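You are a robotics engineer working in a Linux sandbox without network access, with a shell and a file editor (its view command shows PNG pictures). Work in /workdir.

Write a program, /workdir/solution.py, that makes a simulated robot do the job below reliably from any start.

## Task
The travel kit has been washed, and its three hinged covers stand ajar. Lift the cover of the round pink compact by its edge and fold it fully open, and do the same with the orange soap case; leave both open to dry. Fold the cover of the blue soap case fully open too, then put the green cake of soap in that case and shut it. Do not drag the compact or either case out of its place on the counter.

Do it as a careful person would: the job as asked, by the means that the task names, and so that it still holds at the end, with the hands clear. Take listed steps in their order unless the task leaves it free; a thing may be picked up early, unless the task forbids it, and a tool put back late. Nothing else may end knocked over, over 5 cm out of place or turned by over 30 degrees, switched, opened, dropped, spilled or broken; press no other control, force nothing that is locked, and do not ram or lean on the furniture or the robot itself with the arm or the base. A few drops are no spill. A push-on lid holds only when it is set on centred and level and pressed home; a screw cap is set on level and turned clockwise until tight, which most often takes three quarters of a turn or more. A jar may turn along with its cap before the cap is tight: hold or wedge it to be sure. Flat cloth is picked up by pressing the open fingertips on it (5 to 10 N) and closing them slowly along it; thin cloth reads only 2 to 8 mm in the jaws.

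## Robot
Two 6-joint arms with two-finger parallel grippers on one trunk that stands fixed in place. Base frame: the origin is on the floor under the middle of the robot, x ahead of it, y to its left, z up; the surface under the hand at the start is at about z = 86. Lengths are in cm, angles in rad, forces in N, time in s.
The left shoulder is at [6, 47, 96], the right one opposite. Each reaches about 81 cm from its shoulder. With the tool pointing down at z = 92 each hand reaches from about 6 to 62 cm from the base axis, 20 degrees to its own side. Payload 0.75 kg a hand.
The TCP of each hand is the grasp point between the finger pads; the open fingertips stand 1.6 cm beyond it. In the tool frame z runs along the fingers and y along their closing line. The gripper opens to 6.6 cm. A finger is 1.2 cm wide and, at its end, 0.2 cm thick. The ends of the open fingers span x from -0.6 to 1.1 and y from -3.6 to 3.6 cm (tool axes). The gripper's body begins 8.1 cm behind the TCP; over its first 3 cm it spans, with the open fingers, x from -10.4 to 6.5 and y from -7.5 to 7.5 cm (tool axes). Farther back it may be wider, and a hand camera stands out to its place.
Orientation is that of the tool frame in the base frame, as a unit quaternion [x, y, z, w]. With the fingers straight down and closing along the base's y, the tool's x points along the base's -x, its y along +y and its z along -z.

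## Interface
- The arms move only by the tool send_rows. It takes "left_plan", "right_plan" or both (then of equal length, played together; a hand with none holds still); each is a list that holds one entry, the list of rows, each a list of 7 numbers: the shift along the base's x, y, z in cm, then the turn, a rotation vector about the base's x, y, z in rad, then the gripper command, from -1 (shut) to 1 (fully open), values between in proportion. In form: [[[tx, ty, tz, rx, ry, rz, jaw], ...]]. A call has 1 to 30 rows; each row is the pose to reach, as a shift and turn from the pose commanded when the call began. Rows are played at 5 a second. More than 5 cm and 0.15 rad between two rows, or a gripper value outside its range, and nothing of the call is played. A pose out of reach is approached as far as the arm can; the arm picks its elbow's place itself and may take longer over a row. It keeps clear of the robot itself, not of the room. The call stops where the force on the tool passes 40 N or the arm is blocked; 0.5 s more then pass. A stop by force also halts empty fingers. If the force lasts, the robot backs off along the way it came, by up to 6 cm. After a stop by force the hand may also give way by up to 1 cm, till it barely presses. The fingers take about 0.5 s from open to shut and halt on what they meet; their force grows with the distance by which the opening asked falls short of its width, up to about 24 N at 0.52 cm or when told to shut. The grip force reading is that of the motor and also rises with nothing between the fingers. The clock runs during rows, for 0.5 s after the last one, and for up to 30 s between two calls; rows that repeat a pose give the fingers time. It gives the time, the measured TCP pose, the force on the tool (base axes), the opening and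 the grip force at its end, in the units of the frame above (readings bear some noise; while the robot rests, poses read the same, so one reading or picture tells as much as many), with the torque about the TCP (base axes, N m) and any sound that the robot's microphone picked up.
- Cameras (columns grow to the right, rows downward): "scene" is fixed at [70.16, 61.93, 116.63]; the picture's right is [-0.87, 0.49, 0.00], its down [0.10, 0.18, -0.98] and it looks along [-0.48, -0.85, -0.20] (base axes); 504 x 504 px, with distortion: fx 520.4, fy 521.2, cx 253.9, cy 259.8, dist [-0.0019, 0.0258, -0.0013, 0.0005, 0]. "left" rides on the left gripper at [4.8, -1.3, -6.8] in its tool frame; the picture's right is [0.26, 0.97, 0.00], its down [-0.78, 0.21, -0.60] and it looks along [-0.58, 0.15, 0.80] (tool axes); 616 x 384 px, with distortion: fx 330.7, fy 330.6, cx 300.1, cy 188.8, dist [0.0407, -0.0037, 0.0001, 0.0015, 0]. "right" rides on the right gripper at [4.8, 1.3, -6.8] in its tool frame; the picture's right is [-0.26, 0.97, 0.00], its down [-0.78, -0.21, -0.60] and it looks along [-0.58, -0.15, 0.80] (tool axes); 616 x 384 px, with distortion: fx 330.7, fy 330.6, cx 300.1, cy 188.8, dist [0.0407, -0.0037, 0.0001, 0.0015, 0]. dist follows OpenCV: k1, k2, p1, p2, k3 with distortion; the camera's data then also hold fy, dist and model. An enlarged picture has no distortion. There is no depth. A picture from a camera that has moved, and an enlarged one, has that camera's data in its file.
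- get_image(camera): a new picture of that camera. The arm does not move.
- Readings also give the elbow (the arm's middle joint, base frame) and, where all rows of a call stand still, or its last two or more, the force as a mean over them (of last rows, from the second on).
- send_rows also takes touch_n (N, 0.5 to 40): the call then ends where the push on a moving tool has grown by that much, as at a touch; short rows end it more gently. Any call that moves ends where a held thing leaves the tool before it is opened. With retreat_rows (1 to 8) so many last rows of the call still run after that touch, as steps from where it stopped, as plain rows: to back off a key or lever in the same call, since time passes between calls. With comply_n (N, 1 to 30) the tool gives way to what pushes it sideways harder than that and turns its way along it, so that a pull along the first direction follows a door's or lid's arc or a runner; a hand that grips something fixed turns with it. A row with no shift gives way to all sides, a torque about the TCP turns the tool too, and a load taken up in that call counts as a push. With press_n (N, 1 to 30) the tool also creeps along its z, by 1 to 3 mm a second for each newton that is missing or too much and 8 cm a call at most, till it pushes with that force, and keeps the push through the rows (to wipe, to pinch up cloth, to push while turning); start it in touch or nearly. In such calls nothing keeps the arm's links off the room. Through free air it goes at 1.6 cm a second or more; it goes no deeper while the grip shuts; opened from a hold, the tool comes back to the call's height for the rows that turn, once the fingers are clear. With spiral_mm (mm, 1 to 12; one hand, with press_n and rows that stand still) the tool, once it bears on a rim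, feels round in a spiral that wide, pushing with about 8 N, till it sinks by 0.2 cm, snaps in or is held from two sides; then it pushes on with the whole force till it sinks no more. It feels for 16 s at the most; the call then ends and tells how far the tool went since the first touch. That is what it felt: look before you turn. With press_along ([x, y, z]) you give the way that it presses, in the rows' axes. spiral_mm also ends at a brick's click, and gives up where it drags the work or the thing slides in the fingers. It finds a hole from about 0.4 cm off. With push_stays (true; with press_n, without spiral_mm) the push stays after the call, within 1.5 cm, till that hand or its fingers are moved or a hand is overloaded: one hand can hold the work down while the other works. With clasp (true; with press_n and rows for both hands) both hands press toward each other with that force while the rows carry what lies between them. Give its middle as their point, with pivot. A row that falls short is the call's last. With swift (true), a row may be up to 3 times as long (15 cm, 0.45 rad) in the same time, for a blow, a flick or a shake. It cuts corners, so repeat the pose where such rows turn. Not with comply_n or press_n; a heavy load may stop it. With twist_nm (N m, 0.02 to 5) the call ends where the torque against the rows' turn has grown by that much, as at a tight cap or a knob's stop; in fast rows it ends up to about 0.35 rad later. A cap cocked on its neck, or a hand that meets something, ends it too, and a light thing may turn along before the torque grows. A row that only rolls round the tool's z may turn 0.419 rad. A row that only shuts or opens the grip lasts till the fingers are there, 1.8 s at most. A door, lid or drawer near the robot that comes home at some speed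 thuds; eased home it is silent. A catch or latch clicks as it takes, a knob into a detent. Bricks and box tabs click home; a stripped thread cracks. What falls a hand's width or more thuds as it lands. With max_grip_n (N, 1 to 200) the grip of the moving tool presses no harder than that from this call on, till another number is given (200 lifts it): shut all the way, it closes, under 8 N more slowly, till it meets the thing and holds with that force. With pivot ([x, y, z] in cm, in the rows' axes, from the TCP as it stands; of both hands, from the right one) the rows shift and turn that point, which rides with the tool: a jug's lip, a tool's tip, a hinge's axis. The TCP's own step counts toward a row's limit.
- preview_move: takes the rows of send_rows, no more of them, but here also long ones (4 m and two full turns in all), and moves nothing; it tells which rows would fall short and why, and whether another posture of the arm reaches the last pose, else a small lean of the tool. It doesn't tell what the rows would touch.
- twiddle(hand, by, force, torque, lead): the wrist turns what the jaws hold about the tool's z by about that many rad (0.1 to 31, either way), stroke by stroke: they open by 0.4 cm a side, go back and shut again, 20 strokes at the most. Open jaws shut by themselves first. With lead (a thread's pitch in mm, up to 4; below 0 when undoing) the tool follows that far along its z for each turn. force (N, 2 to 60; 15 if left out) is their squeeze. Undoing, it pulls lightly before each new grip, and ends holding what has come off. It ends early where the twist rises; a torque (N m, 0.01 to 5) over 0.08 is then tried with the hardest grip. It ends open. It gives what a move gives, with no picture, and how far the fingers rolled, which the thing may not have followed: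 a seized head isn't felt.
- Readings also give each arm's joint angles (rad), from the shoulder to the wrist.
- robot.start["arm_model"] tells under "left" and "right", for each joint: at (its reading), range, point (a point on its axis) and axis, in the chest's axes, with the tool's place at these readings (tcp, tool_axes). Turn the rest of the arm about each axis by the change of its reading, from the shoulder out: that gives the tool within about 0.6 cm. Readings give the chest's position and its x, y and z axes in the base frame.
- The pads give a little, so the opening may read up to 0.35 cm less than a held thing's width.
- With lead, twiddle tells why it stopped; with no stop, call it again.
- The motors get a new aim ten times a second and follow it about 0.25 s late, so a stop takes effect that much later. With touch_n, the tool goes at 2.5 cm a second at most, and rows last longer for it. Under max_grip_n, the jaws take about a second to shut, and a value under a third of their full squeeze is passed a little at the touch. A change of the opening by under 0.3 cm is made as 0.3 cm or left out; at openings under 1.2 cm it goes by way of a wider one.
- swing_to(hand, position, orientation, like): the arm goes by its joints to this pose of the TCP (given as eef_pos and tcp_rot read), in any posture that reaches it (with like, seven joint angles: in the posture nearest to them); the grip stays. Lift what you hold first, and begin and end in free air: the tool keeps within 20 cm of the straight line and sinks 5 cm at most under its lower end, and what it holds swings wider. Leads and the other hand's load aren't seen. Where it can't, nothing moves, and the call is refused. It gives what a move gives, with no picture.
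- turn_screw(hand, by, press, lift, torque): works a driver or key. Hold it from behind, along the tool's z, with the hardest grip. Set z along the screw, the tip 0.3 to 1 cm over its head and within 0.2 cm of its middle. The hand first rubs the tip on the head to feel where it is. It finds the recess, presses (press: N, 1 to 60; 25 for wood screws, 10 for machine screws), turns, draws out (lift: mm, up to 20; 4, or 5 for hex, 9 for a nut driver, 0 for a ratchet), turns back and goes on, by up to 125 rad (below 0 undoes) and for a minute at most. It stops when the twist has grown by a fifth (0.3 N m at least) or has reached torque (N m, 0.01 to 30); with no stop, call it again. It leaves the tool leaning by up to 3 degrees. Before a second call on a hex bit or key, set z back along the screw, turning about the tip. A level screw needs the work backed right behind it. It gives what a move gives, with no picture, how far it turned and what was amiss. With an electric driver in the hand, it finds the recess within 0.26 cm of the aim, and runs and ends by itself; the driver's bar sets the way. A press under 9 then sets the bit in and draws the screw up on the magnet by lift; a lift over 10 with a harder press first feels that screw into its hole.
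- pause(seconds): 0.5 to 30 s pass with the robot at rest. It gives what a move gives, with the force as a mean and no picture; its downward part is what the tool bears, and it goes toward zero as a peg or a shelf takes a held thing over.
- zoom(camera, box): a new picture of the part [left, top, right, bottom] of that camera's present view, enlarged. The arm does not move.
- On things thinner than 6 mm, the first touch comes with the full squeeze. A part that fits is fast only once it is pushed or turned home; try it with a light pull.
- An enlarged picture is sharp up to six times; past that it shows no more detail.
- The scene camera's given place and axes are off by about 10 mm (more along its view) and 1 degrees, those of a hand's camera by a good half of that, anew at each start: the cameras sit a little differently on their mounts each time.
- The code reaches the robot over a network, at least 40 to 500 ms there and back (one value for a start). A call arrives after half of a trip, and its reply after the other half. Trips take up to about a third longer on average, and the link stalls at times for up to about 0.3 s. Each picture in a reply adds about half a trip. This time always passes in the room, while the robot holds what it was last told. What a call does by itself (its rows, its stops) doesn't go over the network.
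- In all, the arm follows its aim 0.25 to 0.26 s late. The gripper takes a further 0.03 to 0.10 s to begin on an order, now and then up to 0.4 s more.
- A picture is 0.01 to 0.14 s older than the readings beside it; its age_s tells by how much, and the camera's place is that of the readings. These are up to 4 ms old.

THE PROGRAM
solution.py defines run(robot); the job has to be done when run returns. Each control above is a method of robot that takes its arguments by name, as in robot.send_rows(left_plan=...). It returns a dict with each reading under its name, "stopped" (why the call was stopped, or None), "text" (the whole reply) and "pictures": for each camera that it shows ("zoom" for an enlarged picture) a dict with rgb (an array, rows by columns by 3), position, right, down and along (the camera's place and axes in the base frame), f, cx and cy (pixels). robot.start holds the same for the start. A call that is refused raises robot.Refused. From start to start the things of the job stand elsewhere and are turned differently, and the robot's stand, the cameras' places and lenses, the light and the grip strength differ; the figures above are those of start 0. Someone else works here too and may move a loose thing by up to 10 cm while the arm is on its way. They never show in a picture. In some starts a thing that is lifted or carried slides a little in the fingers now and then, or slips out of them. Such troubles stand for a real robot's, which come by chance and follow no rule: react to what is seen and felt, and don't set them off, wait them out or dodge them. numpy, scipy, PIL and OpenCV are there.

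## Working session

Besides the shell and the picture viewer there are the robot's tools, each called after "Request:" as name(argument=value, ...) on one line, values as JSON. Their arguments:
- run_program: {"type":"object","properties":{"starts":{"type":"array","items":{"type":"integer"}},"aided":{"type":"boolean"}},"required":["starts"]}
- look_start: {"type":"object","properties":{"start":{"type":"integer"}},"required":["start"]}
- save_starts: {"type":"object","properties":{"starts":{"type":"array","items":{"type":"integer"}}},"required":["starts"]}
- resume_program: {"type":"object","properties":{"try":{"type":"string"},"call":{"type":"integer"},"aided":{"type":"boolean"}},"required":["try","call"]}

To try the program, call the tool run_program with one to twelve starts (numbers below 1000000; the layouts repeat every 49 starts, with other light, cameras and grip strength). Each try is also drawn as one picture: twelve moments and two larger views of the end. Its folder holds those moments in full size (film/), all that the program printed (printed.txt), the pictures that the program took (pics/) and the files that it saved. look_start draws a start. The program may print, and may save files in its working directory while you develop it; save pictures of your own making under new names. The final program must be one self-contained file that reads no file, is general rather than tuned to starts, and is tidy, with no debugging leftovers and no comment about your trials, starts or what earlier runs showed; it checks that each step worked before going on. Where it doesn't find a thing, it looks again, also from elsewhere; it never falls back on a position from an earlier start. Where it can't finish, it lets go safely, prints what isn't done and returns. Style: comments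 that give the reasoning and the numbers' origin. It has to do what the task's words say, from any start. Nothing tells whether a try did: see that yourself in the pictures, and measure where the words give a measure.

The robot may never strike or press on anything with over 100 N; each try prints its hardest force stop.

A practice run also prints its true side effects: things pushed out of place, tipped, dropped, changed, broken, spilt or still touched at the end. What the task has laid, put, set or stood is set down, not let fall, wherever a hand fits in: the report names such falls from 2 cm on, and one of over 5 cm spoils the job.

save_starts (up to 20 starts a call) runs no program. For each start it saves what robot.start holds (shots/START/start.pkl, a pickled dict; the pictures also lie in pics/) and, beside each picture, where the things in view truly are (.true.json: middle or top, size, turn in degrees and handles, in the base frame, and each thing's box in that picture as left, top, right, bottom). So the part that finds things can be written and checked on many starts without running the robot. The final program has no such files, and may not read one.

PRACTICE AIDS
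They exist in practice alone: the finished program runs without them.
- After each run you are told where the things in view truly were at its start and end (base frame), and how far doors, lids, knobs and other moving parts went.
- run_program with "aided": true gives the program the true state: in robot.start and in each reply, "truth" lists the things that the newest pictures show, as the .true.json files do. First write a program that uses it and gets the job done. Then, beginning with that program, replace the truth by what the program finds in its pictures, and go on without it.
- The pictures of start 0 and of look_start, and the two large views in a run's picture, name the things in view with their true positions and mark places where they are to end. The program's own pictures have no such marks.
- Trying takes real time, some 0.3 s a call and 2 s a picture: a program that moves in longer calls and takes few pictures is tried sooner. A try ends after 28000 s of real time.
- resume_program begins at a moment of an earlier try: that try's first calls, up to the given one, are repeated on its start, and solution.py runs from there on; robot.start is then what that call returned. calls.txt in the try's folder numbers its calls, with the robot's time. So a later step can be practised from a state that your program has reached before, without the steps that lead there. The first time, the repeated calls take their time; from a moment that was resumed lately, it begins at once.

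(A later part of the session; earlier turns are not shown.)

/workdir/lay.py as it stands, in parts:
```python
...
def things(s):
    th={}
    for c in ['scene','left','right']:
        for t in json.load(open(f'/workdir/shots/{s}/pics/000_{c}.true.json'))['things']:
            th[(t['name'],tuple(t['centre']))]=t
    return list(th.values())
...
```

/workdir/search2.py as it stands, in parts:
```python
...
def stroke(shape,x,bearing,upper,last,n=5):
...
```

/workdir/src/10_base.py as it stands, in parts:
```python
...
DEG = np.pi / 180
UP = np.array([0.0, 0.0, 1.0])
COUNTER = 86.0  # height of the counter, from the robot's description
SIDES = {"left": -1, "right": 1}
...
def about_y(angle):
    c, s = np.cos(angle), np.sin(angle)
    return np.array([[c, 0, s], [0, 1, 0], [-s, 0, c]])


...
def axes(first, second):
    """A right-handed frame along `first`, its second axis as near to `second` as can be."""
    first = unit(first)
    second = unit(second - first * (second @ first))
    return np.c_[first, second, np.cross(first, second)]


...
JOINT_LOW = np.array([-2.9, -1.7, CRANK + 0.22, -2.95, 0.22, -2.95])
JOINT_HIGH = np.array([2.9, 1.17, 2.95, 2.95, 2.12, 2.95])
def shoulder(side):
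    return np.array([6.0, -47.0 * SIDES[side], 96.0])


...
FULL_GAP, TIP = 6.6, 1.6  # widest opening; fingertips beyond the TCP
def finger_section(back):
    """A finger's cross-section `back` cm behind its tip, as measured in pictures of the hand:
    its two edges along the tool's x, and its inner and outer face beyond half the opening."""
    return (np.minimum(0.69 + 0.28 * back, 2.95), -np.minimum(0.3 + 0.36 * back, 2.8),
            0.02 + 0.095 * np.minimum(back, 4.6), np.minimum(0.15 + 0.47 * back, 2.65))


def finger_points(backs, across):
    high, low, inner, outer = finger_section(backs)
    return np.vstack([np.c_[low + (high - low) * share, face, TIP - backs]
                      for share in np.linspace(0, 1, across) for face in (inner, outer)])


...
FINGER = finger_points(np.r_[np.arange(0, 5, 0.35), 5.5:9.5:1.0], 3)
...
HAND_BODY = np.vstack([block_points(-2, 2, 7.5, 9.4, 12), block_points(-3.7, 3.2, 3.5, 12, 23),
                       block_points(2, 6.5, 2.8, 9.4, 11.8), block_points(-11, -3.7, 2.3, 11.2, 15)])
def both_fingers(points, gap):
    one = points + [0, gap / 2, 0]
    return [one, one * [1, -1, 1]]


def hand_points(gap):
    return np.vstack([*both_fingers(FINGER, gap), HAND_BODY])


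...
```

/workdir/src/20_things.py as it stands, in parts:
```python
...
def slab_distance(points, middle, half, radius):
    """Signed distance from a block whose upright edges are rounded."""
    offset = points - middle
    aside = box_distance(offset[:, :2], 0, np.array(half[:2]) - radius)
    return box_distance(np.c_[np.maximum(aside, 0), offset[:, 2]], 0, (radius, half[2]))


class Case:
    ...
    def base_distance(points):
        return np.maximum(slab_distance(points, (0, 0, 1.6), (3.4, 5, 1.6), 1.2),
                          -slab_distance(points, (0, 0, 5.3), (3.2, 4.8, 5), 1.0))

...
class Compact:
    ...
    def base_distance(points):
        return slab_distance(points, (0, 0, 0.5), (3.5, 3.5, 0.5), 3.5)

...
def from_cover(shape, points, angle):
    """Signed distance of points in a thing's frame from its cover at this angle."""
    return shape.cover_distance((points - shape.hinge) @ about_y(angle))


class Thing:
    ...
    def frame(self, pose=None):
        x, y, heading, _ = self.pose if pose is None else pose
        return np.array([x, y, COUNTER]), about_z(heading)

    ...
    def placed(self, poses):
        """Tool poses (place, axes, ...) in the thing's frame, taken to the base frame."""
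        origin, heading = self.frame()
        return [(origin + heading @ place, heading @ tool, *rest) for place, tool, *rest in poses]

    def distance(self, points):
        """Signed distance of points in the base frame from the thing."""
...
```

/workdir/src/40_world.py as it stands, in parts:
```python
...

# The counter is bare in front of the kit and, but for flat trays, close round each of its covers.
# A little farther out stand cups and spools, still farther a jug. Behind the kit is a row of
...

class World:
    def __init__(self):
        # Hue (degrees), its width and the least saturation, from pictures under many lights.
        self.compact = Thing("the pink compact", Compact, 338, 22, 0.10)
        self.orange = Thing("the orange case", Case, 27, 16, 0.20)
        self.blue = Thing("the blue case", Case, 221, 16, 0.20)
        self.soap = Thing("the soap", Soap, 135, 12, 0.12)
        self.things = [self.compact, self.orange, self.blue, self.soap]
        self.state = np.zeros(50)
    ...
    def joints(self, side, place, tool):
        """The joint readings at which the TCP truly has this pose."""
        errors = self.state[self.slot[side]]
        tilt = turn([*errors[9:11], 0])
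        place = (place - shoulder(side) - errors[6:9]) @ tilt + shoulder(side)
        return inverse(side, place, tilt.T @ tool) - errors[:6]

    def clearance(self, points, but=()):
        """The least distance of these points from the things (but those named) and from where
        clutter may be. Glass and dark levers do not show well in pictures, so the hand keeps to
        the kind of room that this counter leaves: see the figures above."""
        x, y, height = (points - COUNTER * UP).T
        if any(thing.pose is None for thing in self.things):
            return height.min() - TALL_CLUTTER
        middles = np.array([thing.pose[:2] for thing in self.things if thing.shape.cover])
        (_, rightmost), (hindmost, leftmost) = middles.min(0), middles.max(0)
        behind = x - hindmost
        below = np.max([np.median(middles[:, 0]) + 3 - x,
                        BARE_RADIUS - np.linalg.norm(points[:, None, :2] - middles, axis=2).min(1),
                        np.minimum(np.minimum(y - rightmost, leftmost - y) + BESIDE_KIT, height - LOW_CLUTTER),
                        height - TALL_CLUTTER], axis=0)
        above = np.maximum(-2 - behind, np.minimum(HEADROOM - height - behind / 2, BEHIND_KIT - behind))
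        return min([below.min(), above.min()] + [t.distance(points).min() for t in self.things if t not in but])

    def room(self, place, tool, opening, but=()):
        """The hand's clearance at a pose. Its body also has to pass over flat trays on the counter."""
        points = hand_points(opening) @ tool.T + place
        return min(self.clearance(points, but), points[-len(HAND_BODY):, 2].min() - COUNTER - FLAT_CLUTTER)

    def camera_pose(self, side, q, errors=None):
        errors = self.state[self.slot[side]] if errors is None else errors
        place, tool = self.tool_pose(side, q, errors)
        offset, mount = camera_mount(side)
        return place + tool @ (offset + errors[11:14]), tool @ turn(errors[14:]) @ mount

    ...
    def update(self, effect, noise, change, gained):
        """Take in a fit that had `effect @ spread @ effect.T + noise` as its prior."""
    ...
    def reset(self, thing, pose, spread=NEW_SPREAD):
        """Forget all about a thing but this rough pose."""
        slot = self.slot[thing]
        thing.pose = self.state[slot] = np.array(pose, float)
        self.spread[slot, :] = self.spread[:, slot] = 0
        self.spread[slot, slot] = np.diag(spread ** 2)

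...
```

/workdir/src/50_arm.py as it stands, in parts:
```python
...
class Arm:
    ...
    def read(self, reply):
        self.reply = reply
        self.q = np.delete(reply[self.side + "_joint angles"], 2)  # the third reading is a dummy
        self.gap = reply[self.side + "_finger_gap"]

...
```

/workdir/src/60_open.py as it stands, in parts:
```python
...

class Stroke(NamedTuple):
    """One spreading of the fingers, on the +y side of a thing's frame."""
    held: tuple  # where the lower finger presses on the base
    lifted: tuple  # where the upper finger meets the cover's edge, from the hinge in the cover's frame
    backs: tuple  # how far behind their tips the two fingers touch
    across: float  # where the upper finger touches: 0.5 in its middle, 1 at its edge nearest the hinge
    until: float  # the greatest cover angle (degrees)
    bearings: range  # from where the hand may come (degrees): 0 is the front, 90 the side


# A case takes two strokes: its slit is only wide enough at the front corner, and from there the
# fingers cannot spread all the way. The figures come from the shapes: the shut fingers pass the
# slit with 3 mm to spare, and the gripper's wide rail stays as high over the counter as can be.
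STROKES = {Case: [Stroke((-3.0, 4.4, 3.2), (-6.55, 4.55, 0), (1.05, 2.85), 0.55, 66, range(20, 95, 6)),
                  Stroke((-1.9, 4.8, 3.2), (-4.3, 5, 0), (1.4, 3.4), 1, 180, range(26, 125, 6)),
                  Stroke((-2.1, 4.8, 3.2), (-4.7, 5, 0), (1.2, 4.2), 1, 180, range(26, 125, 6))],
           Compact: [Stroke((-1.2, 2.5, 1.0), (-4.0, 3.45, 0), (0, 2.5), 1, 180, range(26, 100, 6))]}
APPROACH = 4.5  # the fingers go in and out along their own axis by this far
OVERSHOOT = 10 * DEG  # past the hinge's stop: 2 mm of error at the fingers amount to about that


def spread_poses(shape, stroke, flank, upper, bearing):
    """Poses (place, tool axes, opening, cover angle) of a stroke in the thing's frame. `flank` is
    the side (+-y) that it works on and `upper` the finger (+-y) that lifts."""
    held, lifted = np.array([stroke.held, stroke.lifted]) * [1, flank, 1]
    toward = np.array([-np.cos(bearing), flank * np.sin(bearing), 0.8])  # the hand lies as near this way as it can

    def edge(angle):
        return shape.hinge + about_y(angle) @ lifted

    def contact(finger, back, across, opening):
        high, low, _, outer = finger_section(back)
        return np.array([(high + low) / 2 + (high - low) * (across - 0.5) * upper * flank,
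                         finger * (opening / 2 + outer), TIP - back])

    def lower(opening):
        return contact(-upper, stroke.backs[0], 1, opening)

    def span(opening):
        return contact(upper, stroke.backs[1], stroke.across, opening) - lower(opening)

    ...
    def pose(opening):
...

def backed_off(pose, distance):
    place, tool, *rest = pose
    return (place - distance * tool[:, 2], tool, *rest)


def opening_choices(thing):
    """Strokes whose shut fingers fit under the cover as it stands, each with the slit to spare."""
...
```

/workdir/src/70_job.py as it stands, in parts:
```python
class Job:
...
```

View /workdir/v/m.png

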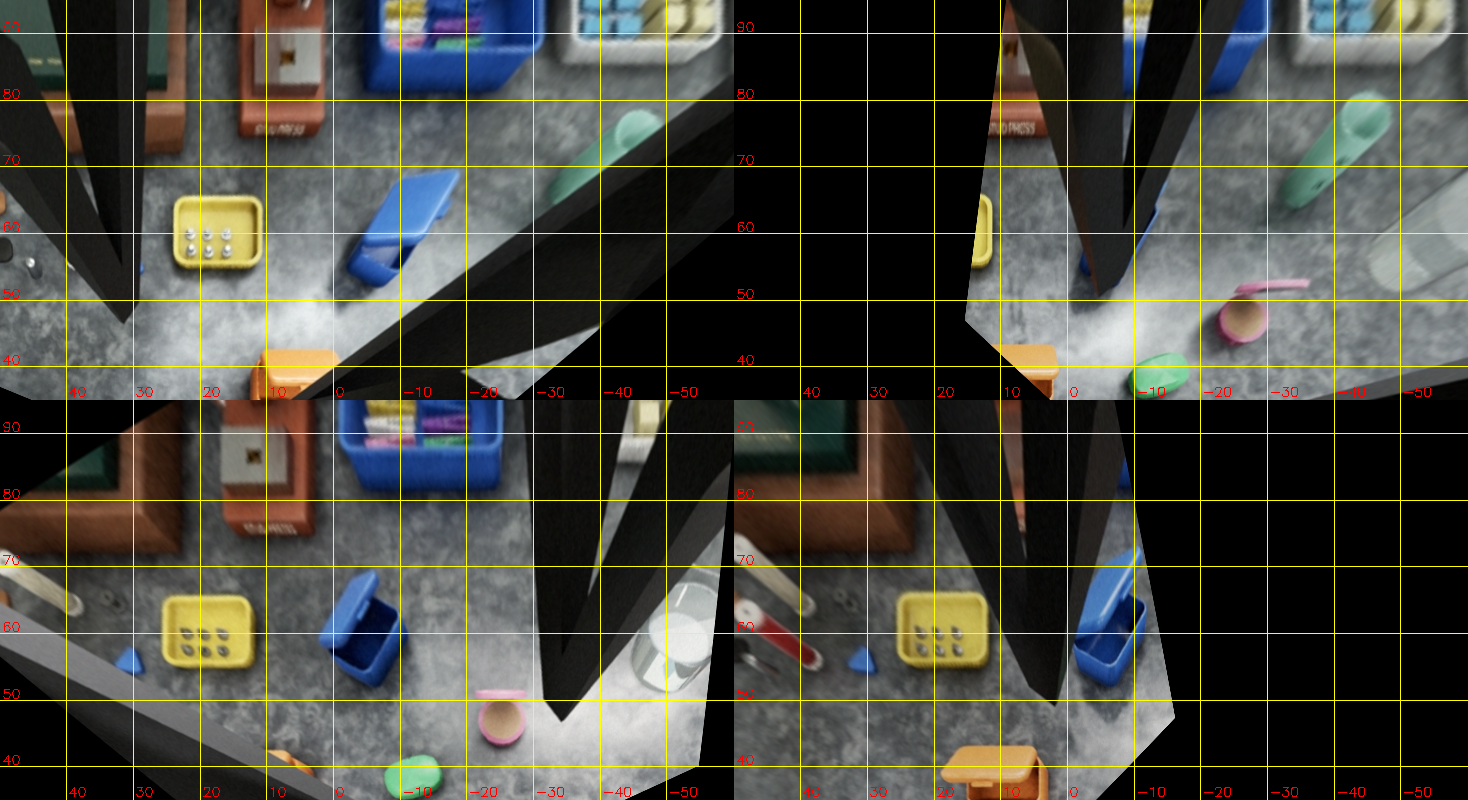

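```bash
cd /workdir && cat > clutter.py <<'E'
import numpy as np,pickle
from lay import things
LAY=pickle.load(open('/workdir/layouts.pkl','rb'))
def _tray(s):
    for k in(s,s+49):
        if k<60:
            for t in things(k):
                if t['name']=='stud tray': return np.array(t['centre'][:2])
TRAY=[_tray(s) for s in range(49)]
def _box(P,lo,hi):
    lo,hi=np.array(lo,float),np.array(hi,float);q=np.abs(P-(lo+hi)/2)-(hi-lo)/2
    return np.linalg.norm(np.maximum(q,0),axis=1)+np.minimum(q.max(1),0)
def _cyl(P,c,r,h):
    q=np.c_[np.linalg.norm(P[:,:2]-c,axis=1)-r,P[:,2]-h];return np.linalg.norm(np.maximum(q,0),axis=1)+np.minimum(q.max(1),0)
def _cap(P,a,b,r):
    a,b=np.array(a,float),np.array(b,float);t=np.clip((P-a)@(b-a)/((b-a)@(b-a)),0,1);return np.linalg.norm(P-a-t[:,None]*(b-a),axis=1)-r
def true_clutter(s,P):
    s%=49;c=np.array(LAY[s]['compact'][:2]);P=P-[0,0,86];T=P-[*TRAY[s],0]
    return dict(jug=min(_cyl(P,c+[9.9,-25],6.2,14.5).min(),_cap(P-[*(c+[9.9,-25]),0],(0,0,13.5),(-3.5,6.1,13.8),0.8).min()),cup=_cyl(P,c+[19.9,-9],2.9,6).min(),tray=_box(T,(-4.5,-6,0),(4.5,6,1.4)).min(),
      sew=min(_box(T,(13,4.5,0),(35,45,4.5)).min(),_box(T,(18,7,0),(35,45,30)).min()),press=min(_box(T,(15,-14.5,0),(35,-3.5,3)).min(),_box(T,(19,-12,0),(35,-6,23)).min()),
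      lever=_cap(T,(8.5,-9,31.6),(27.2,-9,21.2),1.7).min(),btray=_box(T,(22,-43,0),(35,-22,6)).min(),spool=_box(T,(-2,19.5,0),(6.5,23.5,5.2)).min(),trunk=(np.linalg.norm(P[:,:2],axis=1)-4).min())
E
cat > twhy.py <<'E'
import pickle,sys,time,glob
exec(''.join(open(f).read() for f in sorted(glob.glob('src/*.py'))))
from clutter import *
import functools; spread_poses=functools.cache(spread_poses)
L=LAY
class R: start=pickle.load(open('shots/0/start.pkl','rb'))
key,ang=sys.argv[1],float(sys.argv[2])
for s in map(int,sys.argv[3:]):
    J=Job(R);W=J.world;o=L[s]
    for k,a in(('compact',125),('orange',130 if key=='blue' else 30),('blue',30),('soap',0)): W.reset(getattr(W,k),[*o[k][:2],(o[k][2]+90)*DEG,(ang if k==key else a)*DEG])
    th=getattr(W,key);res=[]
    for st,slit,info in opening_choices(th):
        st=th.placed([backed_off(st[0],3),*st,backed_off(st[-1],3)])
        for arm in J.arms:
            Q=np.array([arm.joints(p,t) for p,t,_,_ in st]);m=np.minimum(Q-JOINT_LOW,JOINT_HIGH-Q).min(0)
            if m.min()<-0.2: continue
            P=np.vstack([hand_points(g)@t.T+p for p,t,g,_ in st[::2]+st[-1:]]);low=min((HAND_BODY@t.T+p)[:,2].min() for p,t,g,_ in st)-86
            c=true_clutter(s,P);c.update({t.name.split()[1]:t.distance(P).min() for t in W.things if t is not th});c['counter']=low;k=min(c,key=c.get)
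            res.append((m.min(),arm.side[0],*info,int(m.argmin()),k,c[k],P[:,0].max()))
    res.sort(key=lambda r:-min(r[0]+0.08,0.2,r[8]/10))
    print(s,'yaw %.0f'%o[key][2],'L%.0f R%.0f'%tuple(np.linalg.norm(th.pose[:2]-shoulder(x)[:2]) for x in SIDES),*['| %.2f %s%d%+d%+d b%d j%d %s %.1f x%.0f'%r for r in res[:3]])
E
python3 twhy.py blue 30 2 14 15 18 20 21 22 25 26 28 33 38 39 42 47 48 17 43 40 29 36 32;  python3 twhy.py blue 68 0 11 21 22 29 33 39 42 47 28 48
```

```text
2 yaw 145 L64 R83 | 0.19 l0-1+1 b26 j5 orange 2.3 x68 | 0.21 l0-1-1 b26 j1 lever 3.2 x72 | 0.29 l0-1-1 b32 j1 press 3.2 x71
14 yaw 104 L65 R54 | 0.13 r0+1+1 b56 j1 counter 3.0 x64 | 0.21 r0+1+1 b62 j1 counter 2.8 x63 | 0.27 r0+1+1 b68 j1 counter 2.6 x62
15 yaw 113 L60 R80 | 0.16 l0-1-1 b50 j1 tray 2.0 x71 | 0.17 l0-1+1 b50 j1 tray 2.0 x68 | 0.24 l0-1-1 b56 j1 tray 2.0 x71
18 yaw 138 L63 R80 | 0.19 l0-1-1 b26 j1 orange 3.6 x71 | 0.28 l0-1-1 b32 j1 orange 2.9 x70 | 0.34 l0-1-1 b38 j1 orange 2.1 x70
20 yaw 131 L72 R61 | 0.26 l0-1-1 b56 j1 orange 0.2 x62 | 0.08 l0-1-1 b44 j1 orange 0.0 x64 | 0.34 l0-1-1 b68 j4 orange -0.3 x61
21 yaw 129 L59 R73 | 0.29 l0-1+1 b20 j1 tray 2.4 x64 | 0.35 l0-1+1 b26 j1 tray 2.3 x63 | 0.41 l0-1+1 b32 j1 tray 2.2 x61
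22 yaw 98 L63 R79 | 0.13 l0-1-1 b80 j1 counter 2.1 x72 | 0.14 l0-1+1 b80 j1 counter 1.9 x68 | 0.20 l0-1-1 b86 j1 counter 1.8 x71
25 yaw 153 L68 R70 | 0.26 l0-1-1 b20 j1 counter 3.9 x66 | 0.33 l0-1-1 b26 j1 counter 3.8 x65 | 0.39 l0-1-1 b32 j1 counter 3.7 x65
26 yaw 172 L70 R74 | 0.35 l0-1-1 b20 j1 orange 2.1 x67 | 0.40 l0-1-1 b26 j1 orange 1.3 x66 | 0.38 l0-1-1 b32 j4 orange 0.5 x65
28 yaw 93 L65 R69 | 0.06 l0-1-1 b80 j1 tray 0.7 x69 | 0.15 l0-1-1 b86 j1 tray 0.4 x69 | 0.21 l0-1-1 b92 j1 tray 0.1 x68
33 yaw 72 L75 R64 | 0.13 r0+1-1 b62 j1 pink 0.4 x67 | 0.11 r0+1+1 b62 j1 pink 0.1 x71 | -0.08 r0+1-1 b56 j2 pink 0.8 x68
38 yaw 68 L61 R63 | 0.04 r0+1+1 b32 j2 pink 0.3 x62 | 0.09 r0+1-1 b32 j2 pink 0.0 x62 | 0.19 r0+1-1 b92 j4 pink -0.1 x52
39 yaw 94 L67 R53 | 0.16 l0-1-1 b68 j1 counter 2.6 x59 | 0.23 l0-1-1 b74 j1 counter 2.3 x58 | 0.29 l0-1-1 b80 j1 counter 2.1 x58
42 yaw 175 L69 R64 | -0.08 l0-1+1 b32 j5 orange -0.3 x53 | 0.02 l0-1+1 b38 j5 orange -0.3 x52 | -0.02 l0-1-1 b92 j5 orange -0.5 x51
47 yaw 170 L62 R73 | 0.31 l0-1+1 b92 j4 orange -0.5 x52 | -0.07 l0-1-1 b92 j5 orange -0.5 x52 | 0.32 l0-1-1 b32 j4 orange -0.5 x59
48 yaw 69 L64 R77
17 yaw 81 L51 R67 | 0.22 l0-1+1 b44 j1 orange 2.0 x63 | 0.12 l0-1+1 b38 j2 orange 2.3 x63 | 0.21 l0-1-1 b44 j1 orange 1.9 x63
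43 yaw 65 L58 R76 | 0.21 r0+1+1 b92 j4 pink 0.3 x61 | 0.05 r0+1-1 b92 j5 pink 0.2 x58 | 0.11 r0+1+1 b80 j1 pink 0.2 x63
40 yaw 42 L65 R70 | 0.02 r0+1-1 b80 j4 pink 0.9 x56 | 0.03 r0+1+1 b80 j4 pink 0.9 x59 | 0.13 r0+1+1 b74 j4 pink 0.3 x60
29 yaw -21 L62 R68 | 0.33 l0+1-1 b50 j1 orange 0.9 x49 | 0.42 r0+1-1 b50 j4 orange 0.9 x49 | 0.38 l0+1-1 b56 j5 orange 0.8 x49
36 yaw -166 L66 R61 | 0.08 l0-1-1 b92 j5 orange 1.3 x47 | 0.45 r0-1-1 b92 j4 orange 1.3 x47 | 0.08 l0-1-1 b86 j5 orange 0.8 x47
32 yaw 174 L47 R68 | 0.55 l0-1+1 b92 j2 orange 0.8 x36 | 0.51 l0-1+1 b86 j4 orange 0.7 x36 | 0.40 l0-1+1 b80 j4 orange 0.7 x36
0 yaw -30 L73 R65 | -0.00 r1+1+1 b32 j2 orange 3.6 x58 | -0.06 r1+1+1 b26 j2 orange 4.2 x59 | -0.06 r1+1-1 b26 j2 orange 2.2 x57
11 yaw -65 L58 R63 | 0.37 r1-1+1 b26 j1 orange 3.7 x54 | 0.31 r1-1+1 b32 j1 orange 3.8 x56 | 0.32 r1-1+1 b38 j1 orange 3.8 x56
21 yaw 129 L59 R73 | 0.53 l2-1-1 b26 j1 orange 1.0 x62 | 0.50 l1-1-1 b26 j1 orange 0.9 x62 | 0.55 l1-1-1 b32 j1 orange 0.6 x62
22 yaw 98 L63 R79 | 0.13 l1-1-1 b62 j1 orange 4.6 x71 | 0.20 l1-1-1 b68 j1 orange 4.3 x71 | 0.25 l1-1-1 b74 j1 orange 4.0 x70
29 yaw -21 L62 R68 | -0.03 l1+1-1 b56 j5 orange -0.4 x51 | -0.04 l1+1-1 b50 j5 orange -0.4 x51 | -0.03 l1+1-1 b26 j5 orange -0.4 x51
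33 yaw 72 L75 R64 | 0.01 r2+1+1 b38 j2 pink 0.7 x69 | 0.07 r1+1+1 b44 j2 pink 0.5 x69 | 0.21 r2+1+1 b44 j1 pink 0.4 x68
39 yaw 94 L67 R53 | 0.17 l1-1-1 b56 j1 orange 3.3 x56 | 0.24 l1-1-1 b62 j1 orange 2.8 x56 | 0.29 l1-1-1 b68 j1 orange 2.4 x56
42 yaw 175 L69 R64 | 0.02 l1-1-1 b26 j2 orange 0.4 x58 | -0.03 l2-1-1 b116 j2 orange 0.1 x52 | 0.37 r2-1-1 b116 j4 orange 0.1 x52
47 yaw 170 L62 R73 | 0.48 l2-1+1 b116 j4 orange 0.5 x53 | 0.33 l2-1+1 b50 j4 orange 0.5 x53 | 0.29 l2-1-1 b56 j4 orange 0.5 x55
28 yaw 93 L65 R69 | 0.02 r2+1+1 b86 j2 pink 0.7 x67 | 0.00 r1+1+1 b92 j2 pink 0.5 x67 | 0.13 r2+1+1 b92 j1 pink 0.3 x67
48 yaw 69 L64 R77 | 0.07 r2+1+1 b104 j1 pink 0.7 x65 | 0.13 r2+1+1 b116 j4 pink 0.4 x64 | 0.13 r2+1+1 b110 j1 pink 0.4 x64
```

```bash
cd /workdir && python3 - <<'E'
p='src/40_world.py';s=open(p).read()
i=s.index('    def clearance(');j=s.index('    def camera_pose(')
s=s[:i]+'''    def clearance(self, points, but=()):
        """The least distance of these points from the things (but those named) and from the parts
        of the counter that hold clutter. Glass and dark levers do not show well in pictures, so
        the hand stays out of those parts altogether."""
        x, height = points[:, 0], points[:, 2] - COUNTER
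        if any(thing.pose is None for thing in self.things):
            return height.min() - TALL_CLUTTER
        distances = [thing.distance(points) for thing in self.things if thing not in but]
        for neighbour, (back, aside), tall in CLUTTER:
            corner = getattr(self, neighbour).pose[:2] + [back, aside]
            middle = (corner[0] + 50, corner[1] + np.sign(aside) * 50, COUNTER)
            distances.append(slab_distance(points, middle, (50, 50, tall), 5))
        distances += [np.maximum(BACK_ROW - 6 - x, height - 4.5), BACK_ROW - x,
                      np.maximum(BACK_ROW - 12.5 - x, (HEADROOM - height - 0.55 * (x - BACK_ROW)) * 0.88),
                      np.hypot(x, points[:, 1]) - TRUNK_RADIUS]
        return min(distance.min() for distance in distances)

    def room(self, place, tool, opening, but=()):
        """The hand's clearance at a pose, counting that of its body over the counter."""
        points = hand_points(opening) @ tool.T + place
        return min(self.clearance(points, but), points[-len(HAND_BODY):, 2].min() - COUNTER - 0.5)

'''+s[j:]
i=s.index('# The counter is bare');j=s.index('class World')
s=s[:i]+'''# The counter is bare round the kit and in front of it. Clutter begins this far behind and beside
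# the kit's outer things, and is this tall: a jug and cups on the right, spools on the left.
TALL_CLUTTER = 14.5
CLUTTER = [("compact", (3.5, -18), TALL_CLUTTER), ("compact", (16, -5.5), 6), ("orange", (5, 18), 6)]
# A row of machines stands along the wall. Their low feet begin 6 cm before it, and a lever rises
# from HEADROOM to overhang the counter by 12.5 cm.
BACK_ROW, HEADROOM = 73.0, 24.0
TRUNK_RADIUS = 6.0


'''+s[j:]
open(p,'w').write(s)

p='src/60_open.py';s=open(p).read()
i=s.index('class Stroke(');j=s.index('def backed_off')
s=s[:i]+'''class Stroke(NamedTuple):
    """One spreading of the fingers, on the +y side of a thing's frame."""
    held: tuple  # where the lower finger presses on the base
    lifted: tuple  # where the upper finger meets the cover's edge, from the hinge in the cover's frame
    backs: tuple  # how far behind their tips the two fingers touch
    across: tuple  # and where: 0.5 in their middle, 1 at their edge nearest the hinge
    until: float  # the greatest cover angle (degrees)
    bearings: range  # from where the hand may come (degrees): 0 is the front, 90 the side
    slope: float = None  # if given, the hand does not roll but keeps this slope (degrees)


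# A case takes two strokes: its slit is only wide enough at the front, and from there the fingers
# cannot spread all the way. The figures come from the shapes: the shut fingers pass the slit with
# 3 mm to spare, and the gripper's wide rail stays as high over the counter as can be. From the
# front, the lower finger is braced against the wall, so the upper one may slide on the cover.
STROKES = {Case: [Stroke((-3.2, 0, 3.2), (-7.45, 0, 0.07), (1.1, 2.8), (0.5, 0.5), 62, range(0, 13, 6)),
                  Stroke((-3.0, 4.4, 3.2), (-6.55, 4.55, 0), (1.05, 2.85), (1, 0.55), 66, range(14, 71, 7)),
                  Stroke((-2.6, 4.7, 3.2), (-6.2, 4.85, 0), (0.95, 2.85), (1, 0.65), 62, range(70, 111, 5)),
                  Stroke((-3.2, 0, 3.2), None, (3.3, 0), (0.5, 0), 180, range(0, 7, 6), 56),
                  Stroke((-3.2, 2.4, 3.2), None, (3.4, 0), (1, 0), 180, range(12, 37, 6), 56),
                  Stroke((-3.2, 2.4, 3.2), None, (4.4, 0), (1, 0), 180, range(6, 37, 6), 48),
                  Stroke((-1.9, 4.8, 3.2), (-4.3, 5, 0), (1.4, 3.4), (1, 1), 180, range(26, 125, 7)),
                  Stroke((-2.1, 4.8, 3.2), (-4.7, 5, 0), (1.2, 4.2), (1, 1), 180, range(26, 125, 7))],
           Compact: [Stroke((-1.2, 2.5, 1.0), (-4.0, 3.45, 0), (0, 2.4), (1, 1), 180, range(32, 100, 6))]}
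APPROACH = 4.0  # the fingers go in and out along their own axis by this far
OVERSHOOT = 10 * DEG  # past the hinge's stop: 2 mm of error at the fingers amount to about that


@cache
def spread_poses(shape, stroke, flank, upper, bearing):
    """Poses (place, tool axes, opening, cover angle) of a stroke in the thing's frame. `flank` is
    the side (+-y) that it works on and `upper` the finger (+-y) that lifts."""
    held = np.array(stroke.held) * [1, flank, 1]
    toward = np.array([-np.cos(bearing), flank * np.sin(bearing), np.tan((stroke.slope or 39) * DEG)])

    def contact(lifting, opening):
        high, low, _, outer = finger_section(stroke.backs[lifting])
        return np.array([(high + low) / 2 + (high - low) * (stroke.across[lifting] - 0.5) * upper * flank,
                         upper * (2 * lifting - 1) * (opening / 2 + outer), TIP - stroke.backs[lifting]])

    def pose(opening, angle):
        if stroke.slope:
            tool = axes(-toward, upper * np.array([1, 0, 0.7]))[:, [2, 1, 0]] * [-1, 1, 1]
        else:
            # The span between the fingers' contacts is the chord from the held place to the edge.
            span = contact(1, opening) - contact(0, opening)
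            angles = np.arange(10, 170, 2) * DEG
            chords = [shape.hinge + about_y(a) @ (np.array(stroke.lifted) * [1, flank, 1]) - held for a in angles]
            lengths = np.linalg.norm(chords, axis=1)
            angle = np.interp(np.linalg.norm(span), lengths, angles)
            chord = np.array([np.interp(angle, angles, part) for part in np.transpose(chords)])
            tool = axes(chord, toward) @ axes(span, -UP).T
        place = held - tool @ contact(0, opening)
        # Where another part of the finger gets to the cover first, the cover is farther on.
        finger = both_fingers(FINGER, opening)[upper < 0] @ tool.T + place
        while from_cover(shape, finger, angle).min() < -0.05:
            angle += DEG
        return place, tool, opening, angle

    # The gripper cannot step by under 0.3 cm, nor stop between shut and 1.2 cm.
    poses = [pose(0.0, 20 * DEG)]
    for opening in np.linspace(1.3, FULL_GAP, 15):
        if poses[-1][3] < min(stroke.until * DEG, shape.full_open + OVERSHOOT):
            poses.append(pose(opening, poses[-1][3]))
    return poses


'''+s[j:]
open(p,'w').write(s)
p='src/10_base.py';s=open(p).read()
s="from functools import cache\n"+s
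open(p,'w').write(s)
E
cat > tstroke.py <<'E'
import pickle,sys,time,glob
exec(''.join(open(f).read() for f in sorted(glob.glob('src/*.py'))))
np.set_printoptions(precision=2,suppress=True,linewidth=200)
FIN=finger_points(np.r_[np.arange(0,5,0.1),5:9.2:0.7],9)
for shape in STROKES:
  for k,st in enumerate(STROKES[shape]):
      if len(sys.argv)>1 and shape.__name__[1]+str(k) not in sys.argv: continue
      for b in (st.bearings[0],st.bearings[len(st.bearings)//2],st.bearings[-1]):
        P=spread_poses(shape,st,1,1,b*DEG);f=lambda p,t,o,i:both_fingers(FIN,o)[i]@t.T+p
        print(shape.__name__[1]+str(k),b,' '.join('[a%.0f g%.1f el%.0f az%.0f]'%(a/DEG,o,np.arcsin(-t[2,2])/DEG,np.arctan2(-t[1,2],t[0,2])/DEG) for p,t,o,a in (P[0],P[1],P[-1])),
         'low %.1f'%min((HAND_BODY@t.T+p)[:,2].min() for p,t,o,a in P),'slit %.2f'%from_cover(shape,f(*P[0][:3],0),(50 if shape is Compact else 29.8 if st.until<100 else 62)*DEG).min(),
         'A-base %.2f B-base %.2f'%tuple(min(shape.base_distance(f(p,t,o,i)).min() for p,t,o,a in P) for i in(1,0)),'tipz %.1f'%min(f(p,t,o,1)[:,2].min() for p,t,o,a in P),'body %.1f'%min(from_cover(shape,HAND_BODY@t.T+p,a).min() for p,t,o,a in P))
E
python3 tstroke.py
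```

```text
a0 0 [a20 g0.0 el31 az0] [a29 g1.3 el29 az-0] [a63 g5.1 el38 az-0] low 1.5 slit 1.08 A-base -0.01 B-base 0.55 tipz 2.9 body 6.5
a0 6 [a20 g0.0 el31 az6] [a29 g1.3 el29 az6] [a63 g5.1 el38 az6] low 1.5 slit 1.02 A-base -0.02 B-base 0.56 tipz 2.9 body 6.4
a0 12 [a20 g0.0 el31 az12] [a29 g1.3 el29 az12] [a63 g5.1 el38 az12] low 1.6 slit 0.88 A-base -0.02 B-base 0.50 tipz 2.9 body 6.3
a1 14 [a29 g0.0 el47 az15] [a35 g1.3 el41 az14] [a70 g5.1 el46 az16] low 4.0 slit -0.02 A-base 0.01 B-base 0.32 tipz 2.8 body 6.0
a1 42 [a25 g0.0 el44 az43] [a35 g1.3 el37 az42] [a70 g5.1 el40 az43] low 3.5 slit 0.34 A-base 0.01 B-base 0.44 tipz 2.9 body 6.2
a1 70 [a25 g0.0 el39 az70] [a35 g1.3 el32 az67] [a67 g4.7 el31 az64] low 2.5 slit 0.33 A-base 0.00 B-base 0.22 tipz 3.0 body 6.0
a2 70 [a26 g0.0 el42 az71] [a36 g1.3 el34 az68] [a67 g4.3 el32 az65] low 2.7 slit 0.25 A-base 0.00 B-base 0.23 tipz 2.9 body 6.0
a2 90 [a26 g0.0 el39 az90] [a36 g1.3 el29 az86] [a64 g4.0 el24 az79] low 1.8 slit 0.16 A-base -0.01 B-base 0.11 tipz 2.9 body 5.9
a2 110 [a31 g0.0 el36 az109] [a38 g1.3 el24 az105] [a67 g4.0 el17 az93] low 0.7 slit -0.10 A-base -0.07 B-base 0.05 tipz 2.2 body 5.5
a3 0 [a46 g0.0 el56 az0] [a57 g1.3 el56 az0] [a140 g6.6 el56 az0] low 5.0 slit 1.80 A-base -0.00 B-base 0.22 tipz 1.3 body 2.3
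a3 6 [a46 g0.0 el56 az6] [a57 g1.3 el56 az6] [a141 g6.6 el56 az6] low 4.9 slit 1.77 A-base -0.02 B-base 0.18 tipz 1.3 body 2.2
a3 6 [a46 g0.0 el56 az6] [a57 g1.3 el56 az6] [a141 g6.6 el56 az6] low 4.9 slit 1.77 A-base -0.02 B-base 0.18 tipz 1.3 body 2.2
a4 12 [a47 g0.0 el56 az12] [a58 g1.3 el56 az12] [a140 g6.6 el56 az12] low 5.0 slit 1.70 A-base 0.00 B-base 0.21 tipz 1.4 body 2.3
a4 24 [a47 g0.0 el56 az24] [a59 g1.3 el56 az24] [a142 g6.6 el56 az24] low 5.1 slit 1.61 A-base -0.00 B-base 0.24 tipz 1.4 body 2.3
a4 36 [a48 g0.0 el56 az36] [a60 g1.3 el56 az36] [a142 g5.8 el56 az36] low 5.3 slit 1.48 A-base -0.00 B-base 0.24 tipz 1.4 body 1.9
a5 6 [a48 g0.0 el48 az6] [a60 g1.3 el48 az6] [a138 g6.6 el48 az6] low 3.4 slit 1.43 A-base -0.00 B-base 0.00 tipz 1.4 body 2.1
a5 24 [a49 g0.0 el48 az24] [a62 g1.3 el48 az24] [a138 g6.6 el48 az24] low 3.6 slit 1.33 A-base -0.00 B-base 0.18 tipz 1.5 body 2.0
a5 36 [a50 g0.0 el48 az36] [a63 g1.3 el48 az36] [a140 g6.6 el48 az36] low 3.8 slit 1.20 A-base -0.00 B-base 0.17 tipz 1.5 body 1.6
a6 26 [a52 g0.0 el66 az48] [a58 g1.3 el59 az39] [a149 g5.5 el65 az59] low 7.0 slit 0.70 A-base -0.00 B-base 0.36 tipz 2.2 body 3.2
a6 75 [a44 g0.0 el47 az85] [a53 g1.3 el41 az77] [a149 g6.2 el43 az89] low 4.3 slit 1.00 A-base -0.00 B-base 0.54 tipz 2.7 body 4.3
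a6 124 [a37 g0.0 el27 az111] [a52 g1.3 el21 az103] [a175 g6.6 el41 az95] low 0.9 slit 0.89 A-base -0.02 B-base 0.37 tipz 2.6 body 5.3
a7 26 [a52 g0.0 el71 az57] [a61 g1.3 el66 az48] [a161 g5.5 el68 az71] low 8.2 slit 0.39 A-base 0.00 B-base 0.35 tipz 2.3 body 3.0
a7 75 [a47 g0.0 el52 az93] [a59 g1.3 el47 az85] [a145 g6.2 el44 az96] low 5.2 slit 0.60 A-base -0.00 B-base 0.24 tipz 2.6 body 3.9
a7 124 [a47 g0.0 el34 az118] [a59 g1.3 el27 az110] [a174 g6.6 el41 az101] low 1.9 slit 0.51 A-base -0.01 B-base 0.13 tipz 2.7 body 4.4
o0 32 [a50 g0.0 el63 az81] [a54 g1.3 el58 az56] [a148 g6.2 el60 az78] low 5.5 slit -0.02 A-base -0.00 B-base 0.05 tipz 1.0 body 5.0
o0 68 [a34 g0.0 el51 az90] [a46 g1.3 el44 az75] [a155 g6.6 el43 az91] low 3.0 slit 0.48 A-base -0.00 B-base 0.09 tipz 1.0 body 6.2
o0 98 [a34 g0.0 el40 az100] [a46 g1.3 el32 az90] [a151 g6.6 el39 az92] low 0.5 slit 0.49 A-base 0.00 B-base 0.12 tipz 1.0 body 6.6
```

```bash
cd /workdir; ls; wc -l src/*.py; cat src/10_base.py
```

```text
ba.py
ba2.py
build.sh
calib_fing.py
calib_shape.py
clutter.py
col.py
dev.py
exp.py
fing.pkl
fing.py
geo.py
kin.py
lay.py
layouts.pkl
lib0.py
meas.pkl
mont.py
pics
plot.py
reach.py
runs
search.py
search2.py
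search3.py
shape.pkl
shots
solution.py
src
start0
summ.py
tfam.py
tfind.py
tfind2.py
top.py
tplan.py
tstroke.py
twhy.py
v
vis0.py
  143 src/10_base.py
  125 src/20_things.py
  245 src/30_vision.py
  178 src/40_world.py
  177 src/50_arm.py
  115 src/60_open.py
   60 src/70_job.py
 1043 total
from functools import cache
from itertools import product
from typing import NamedTuple

import cv2
import numpy as np
from scipy.ndimage import map_coordinates
from scipy.spatial.transform import Rotation

DEG = np.pi / 180
UP = np.array([0.0, 0.0, 1.0])
COUNTER = 86.0  # height of the counter, from the robot's description
SIDES = {"left": -1, "right": 1}


class GiveUp(Exception):
    """A step cannot be done."""


def turn(vector):
    return cv2.Rodrigues(np.asarray(vector, float))[0]


def turn_vector(matrix):
    return Rotation.from_matrix(matrix).as_rotvec()


def about_y(angle):
    c, s = np.cos(angle), np.sin(angle)
    return np.array([[c, 0, s], [0, 1, 0], [-s, 0, c]])


def about_z(angle):
    c, s = np.cos(angle), np.sin(angle)
    return np.array([[c, -s, 0], [s, c, 0], [0, 0, 1]])


def unit(vector):
    return vector / np.linalg.norm(vector)


def axes(first, second):
    """A right-handed frame along `first`, its second axis as near to `second` as can be."""
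    first = unit(first)
    second = unit(second - first * (second @ first))
    return np.c_[first, second, np.cross(first, second)]


def wrap(angle):
    return (angle + np.pi) % (2 * np.pi) - np.pi


def shortfall(value, wanted):
    """A planning cost: 0 where a margin is as large as wanted, 1 where there is none."""
    return max(0.0, 1 - value / wanted) ** 2


# ---------------------------------------------------------------- arm and hand geometry
# Link lengths and joint ranges are those of robot.start["arm_model"]; the upper arm has a
# 6 cm crank at the elbow. Joints: waist, shoulder, elbow, forearm roll, wrist pitch, tool roll.

UPPER_ARM, FOREARM, WRIST_TO_TCP, CRANK = 30.594, 30.0, 19.97, np.arctan2(6, 30)
# The ranges are narrowed so that the arm is never quite stretched and the wrist never straight:
# the robot's own solver then has one posture to choose from.
JOINT_LOW = np.array([-2.9, -1.7, CRANK + 0.22, -2.95, 0.22, -2.95])
JOINT_HIGH = np.array([2.9, 1.17, 2.95, 2.95, 2.12, 2.95])


def shoulder(side):
    return np.array([6.0, -47.0 * SIDES[side], 96.0])


def forward(side, q):
    """Place and axes of the TCP at these joint angles."""
    s = SIDES[side]
    waist = about_z(s * q[0])
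    forearm = waist @ about_y(q[1] + q[2])
    tool = forearm @ about_z(s * q[3]) @ about_y(q[4]) @ about_z(s * q[5])
    elbow = shoulder(side) + UPPER_ARM * (waist @ about_y(q[1] + CRANK))[:, 2]
    return elbow + FOREARM * forearm[:, 2] + WRIST_TO_TCP * tool[:, 2], tool


def inverse(side, place, tool):
    """Joint angles for a TCP pose, elbow up. Out of reach, the elbow comes out below its range."""
    s = SIDES[side]
    wrist = place - WRIST_TO_TCP * tool[:, 2] - shoulder(side)
    heading = np.arctan2(wrist[1], wrist[0])
    cosine = (wrist @ wrist - UPPER_ARM ** 2 - FOREARM ** 2) / (2 * UPPER_ARM * FOREARM)
    bend = np.arccos(np.clip(cosine, -1, 1))
    lean = (np.arctan2(np.hypot(*wrist[:2]), wrist[2])
            - np.arctan2(FOREARM * np.sin(bend), UPPER_ARM + FOREARM * np.cos(bend)))
    m = (about_z(heading) @ about_y(lean + bend)).T @ tool
    return np.array([s * heading, lean - CRANK, bend + CRANK, s * np.arctan2(m[1, 2], m[0, 2]),
                     np.arccos(np.clip(m[2, 2], -1, 1)), s * np.arctan2(m[2, 1], -m[2, 0])])


def joint_margin(q):
    """How far (rad) these postures stay inside the joint ranges; below 0 they are unusable."""
    return min(np.min(q - JOINT_LOW), np.min(JOINT_HIGH - q))


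FULL_GAP, TIP = 6.6, 1.6  # widest opening; fingertips beyond the TCP


def finger_section(back):
    """A finger's cross-section `back` cm behind its tip, as measured in pictures of the hand:
    its two edges along the tool's x, and its inner and outer face beyond half the opening."""
    return (np.minimum(0.69 + 0.28 * back, 2.95), -np.minimum(0.3 + 0.36 * back, 2.8),
            0.02 + 0.095 * np.minimum(back, 4.6), np.minimum(0.15 + 0.47 * back, 2.65))


def finger_points(backs, across):
    high, low, inner, outer = finger_section(backs)
    return np.vstack([np.c_[low + (high - low) * share, face, TIP - backs]
                      for share in np.linspace(0, 1, across) for face in (inner, outer)])


def block_points(x0, x1, half_y, back0, back1):
    spans = ((x0, x1), (-half_y, half_y), (TIP - back1, TIP - back0))
    grid = np.meshgrid(*[np.linspace(a, b, int((b - a) / 2) + 2) for a, b in spans])
    return np.stack(grid, -1).reshape(-1, 3)


FINGER = finger_points(np.r_[np.arange(0, 5, 0.35), 5.5:9.5:1.0], 3)
# Behind the fingers: their rail, the motor and wrist, and a camera housing to either side.
HAND_BODY = np.vstack([block_points(-2, 2, 7.5, 9.4, 12), block_points(-3.7, 3.2, 3.5, 12, 23),
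                       block_points(2, 6.5, 2.8, 9.4, 11.8), block_points(-11, -3.7, 2.3, 11.2, 15)])


def both_fingers(points, gap):
    one = points + [0, gap / 2, 0]
    return [one, one * [1, -1, 1]]


def hand_points(gap):
    return np.vstack([*both_fingers(FINGER, gap), HAND_BODY])


def camera_mount(side):
    """The hand camera's nominal place and axes (right, down, along) in the tool frame."""
    s = SIDES[side]
    return (np.array([4.753, 1.263 * s, -6.82]),
            axes(np.array([-0.2561 * s, 0.9666, 0.0]), np.array([-0.7755, -0.2055 * s, -0.597])))
```

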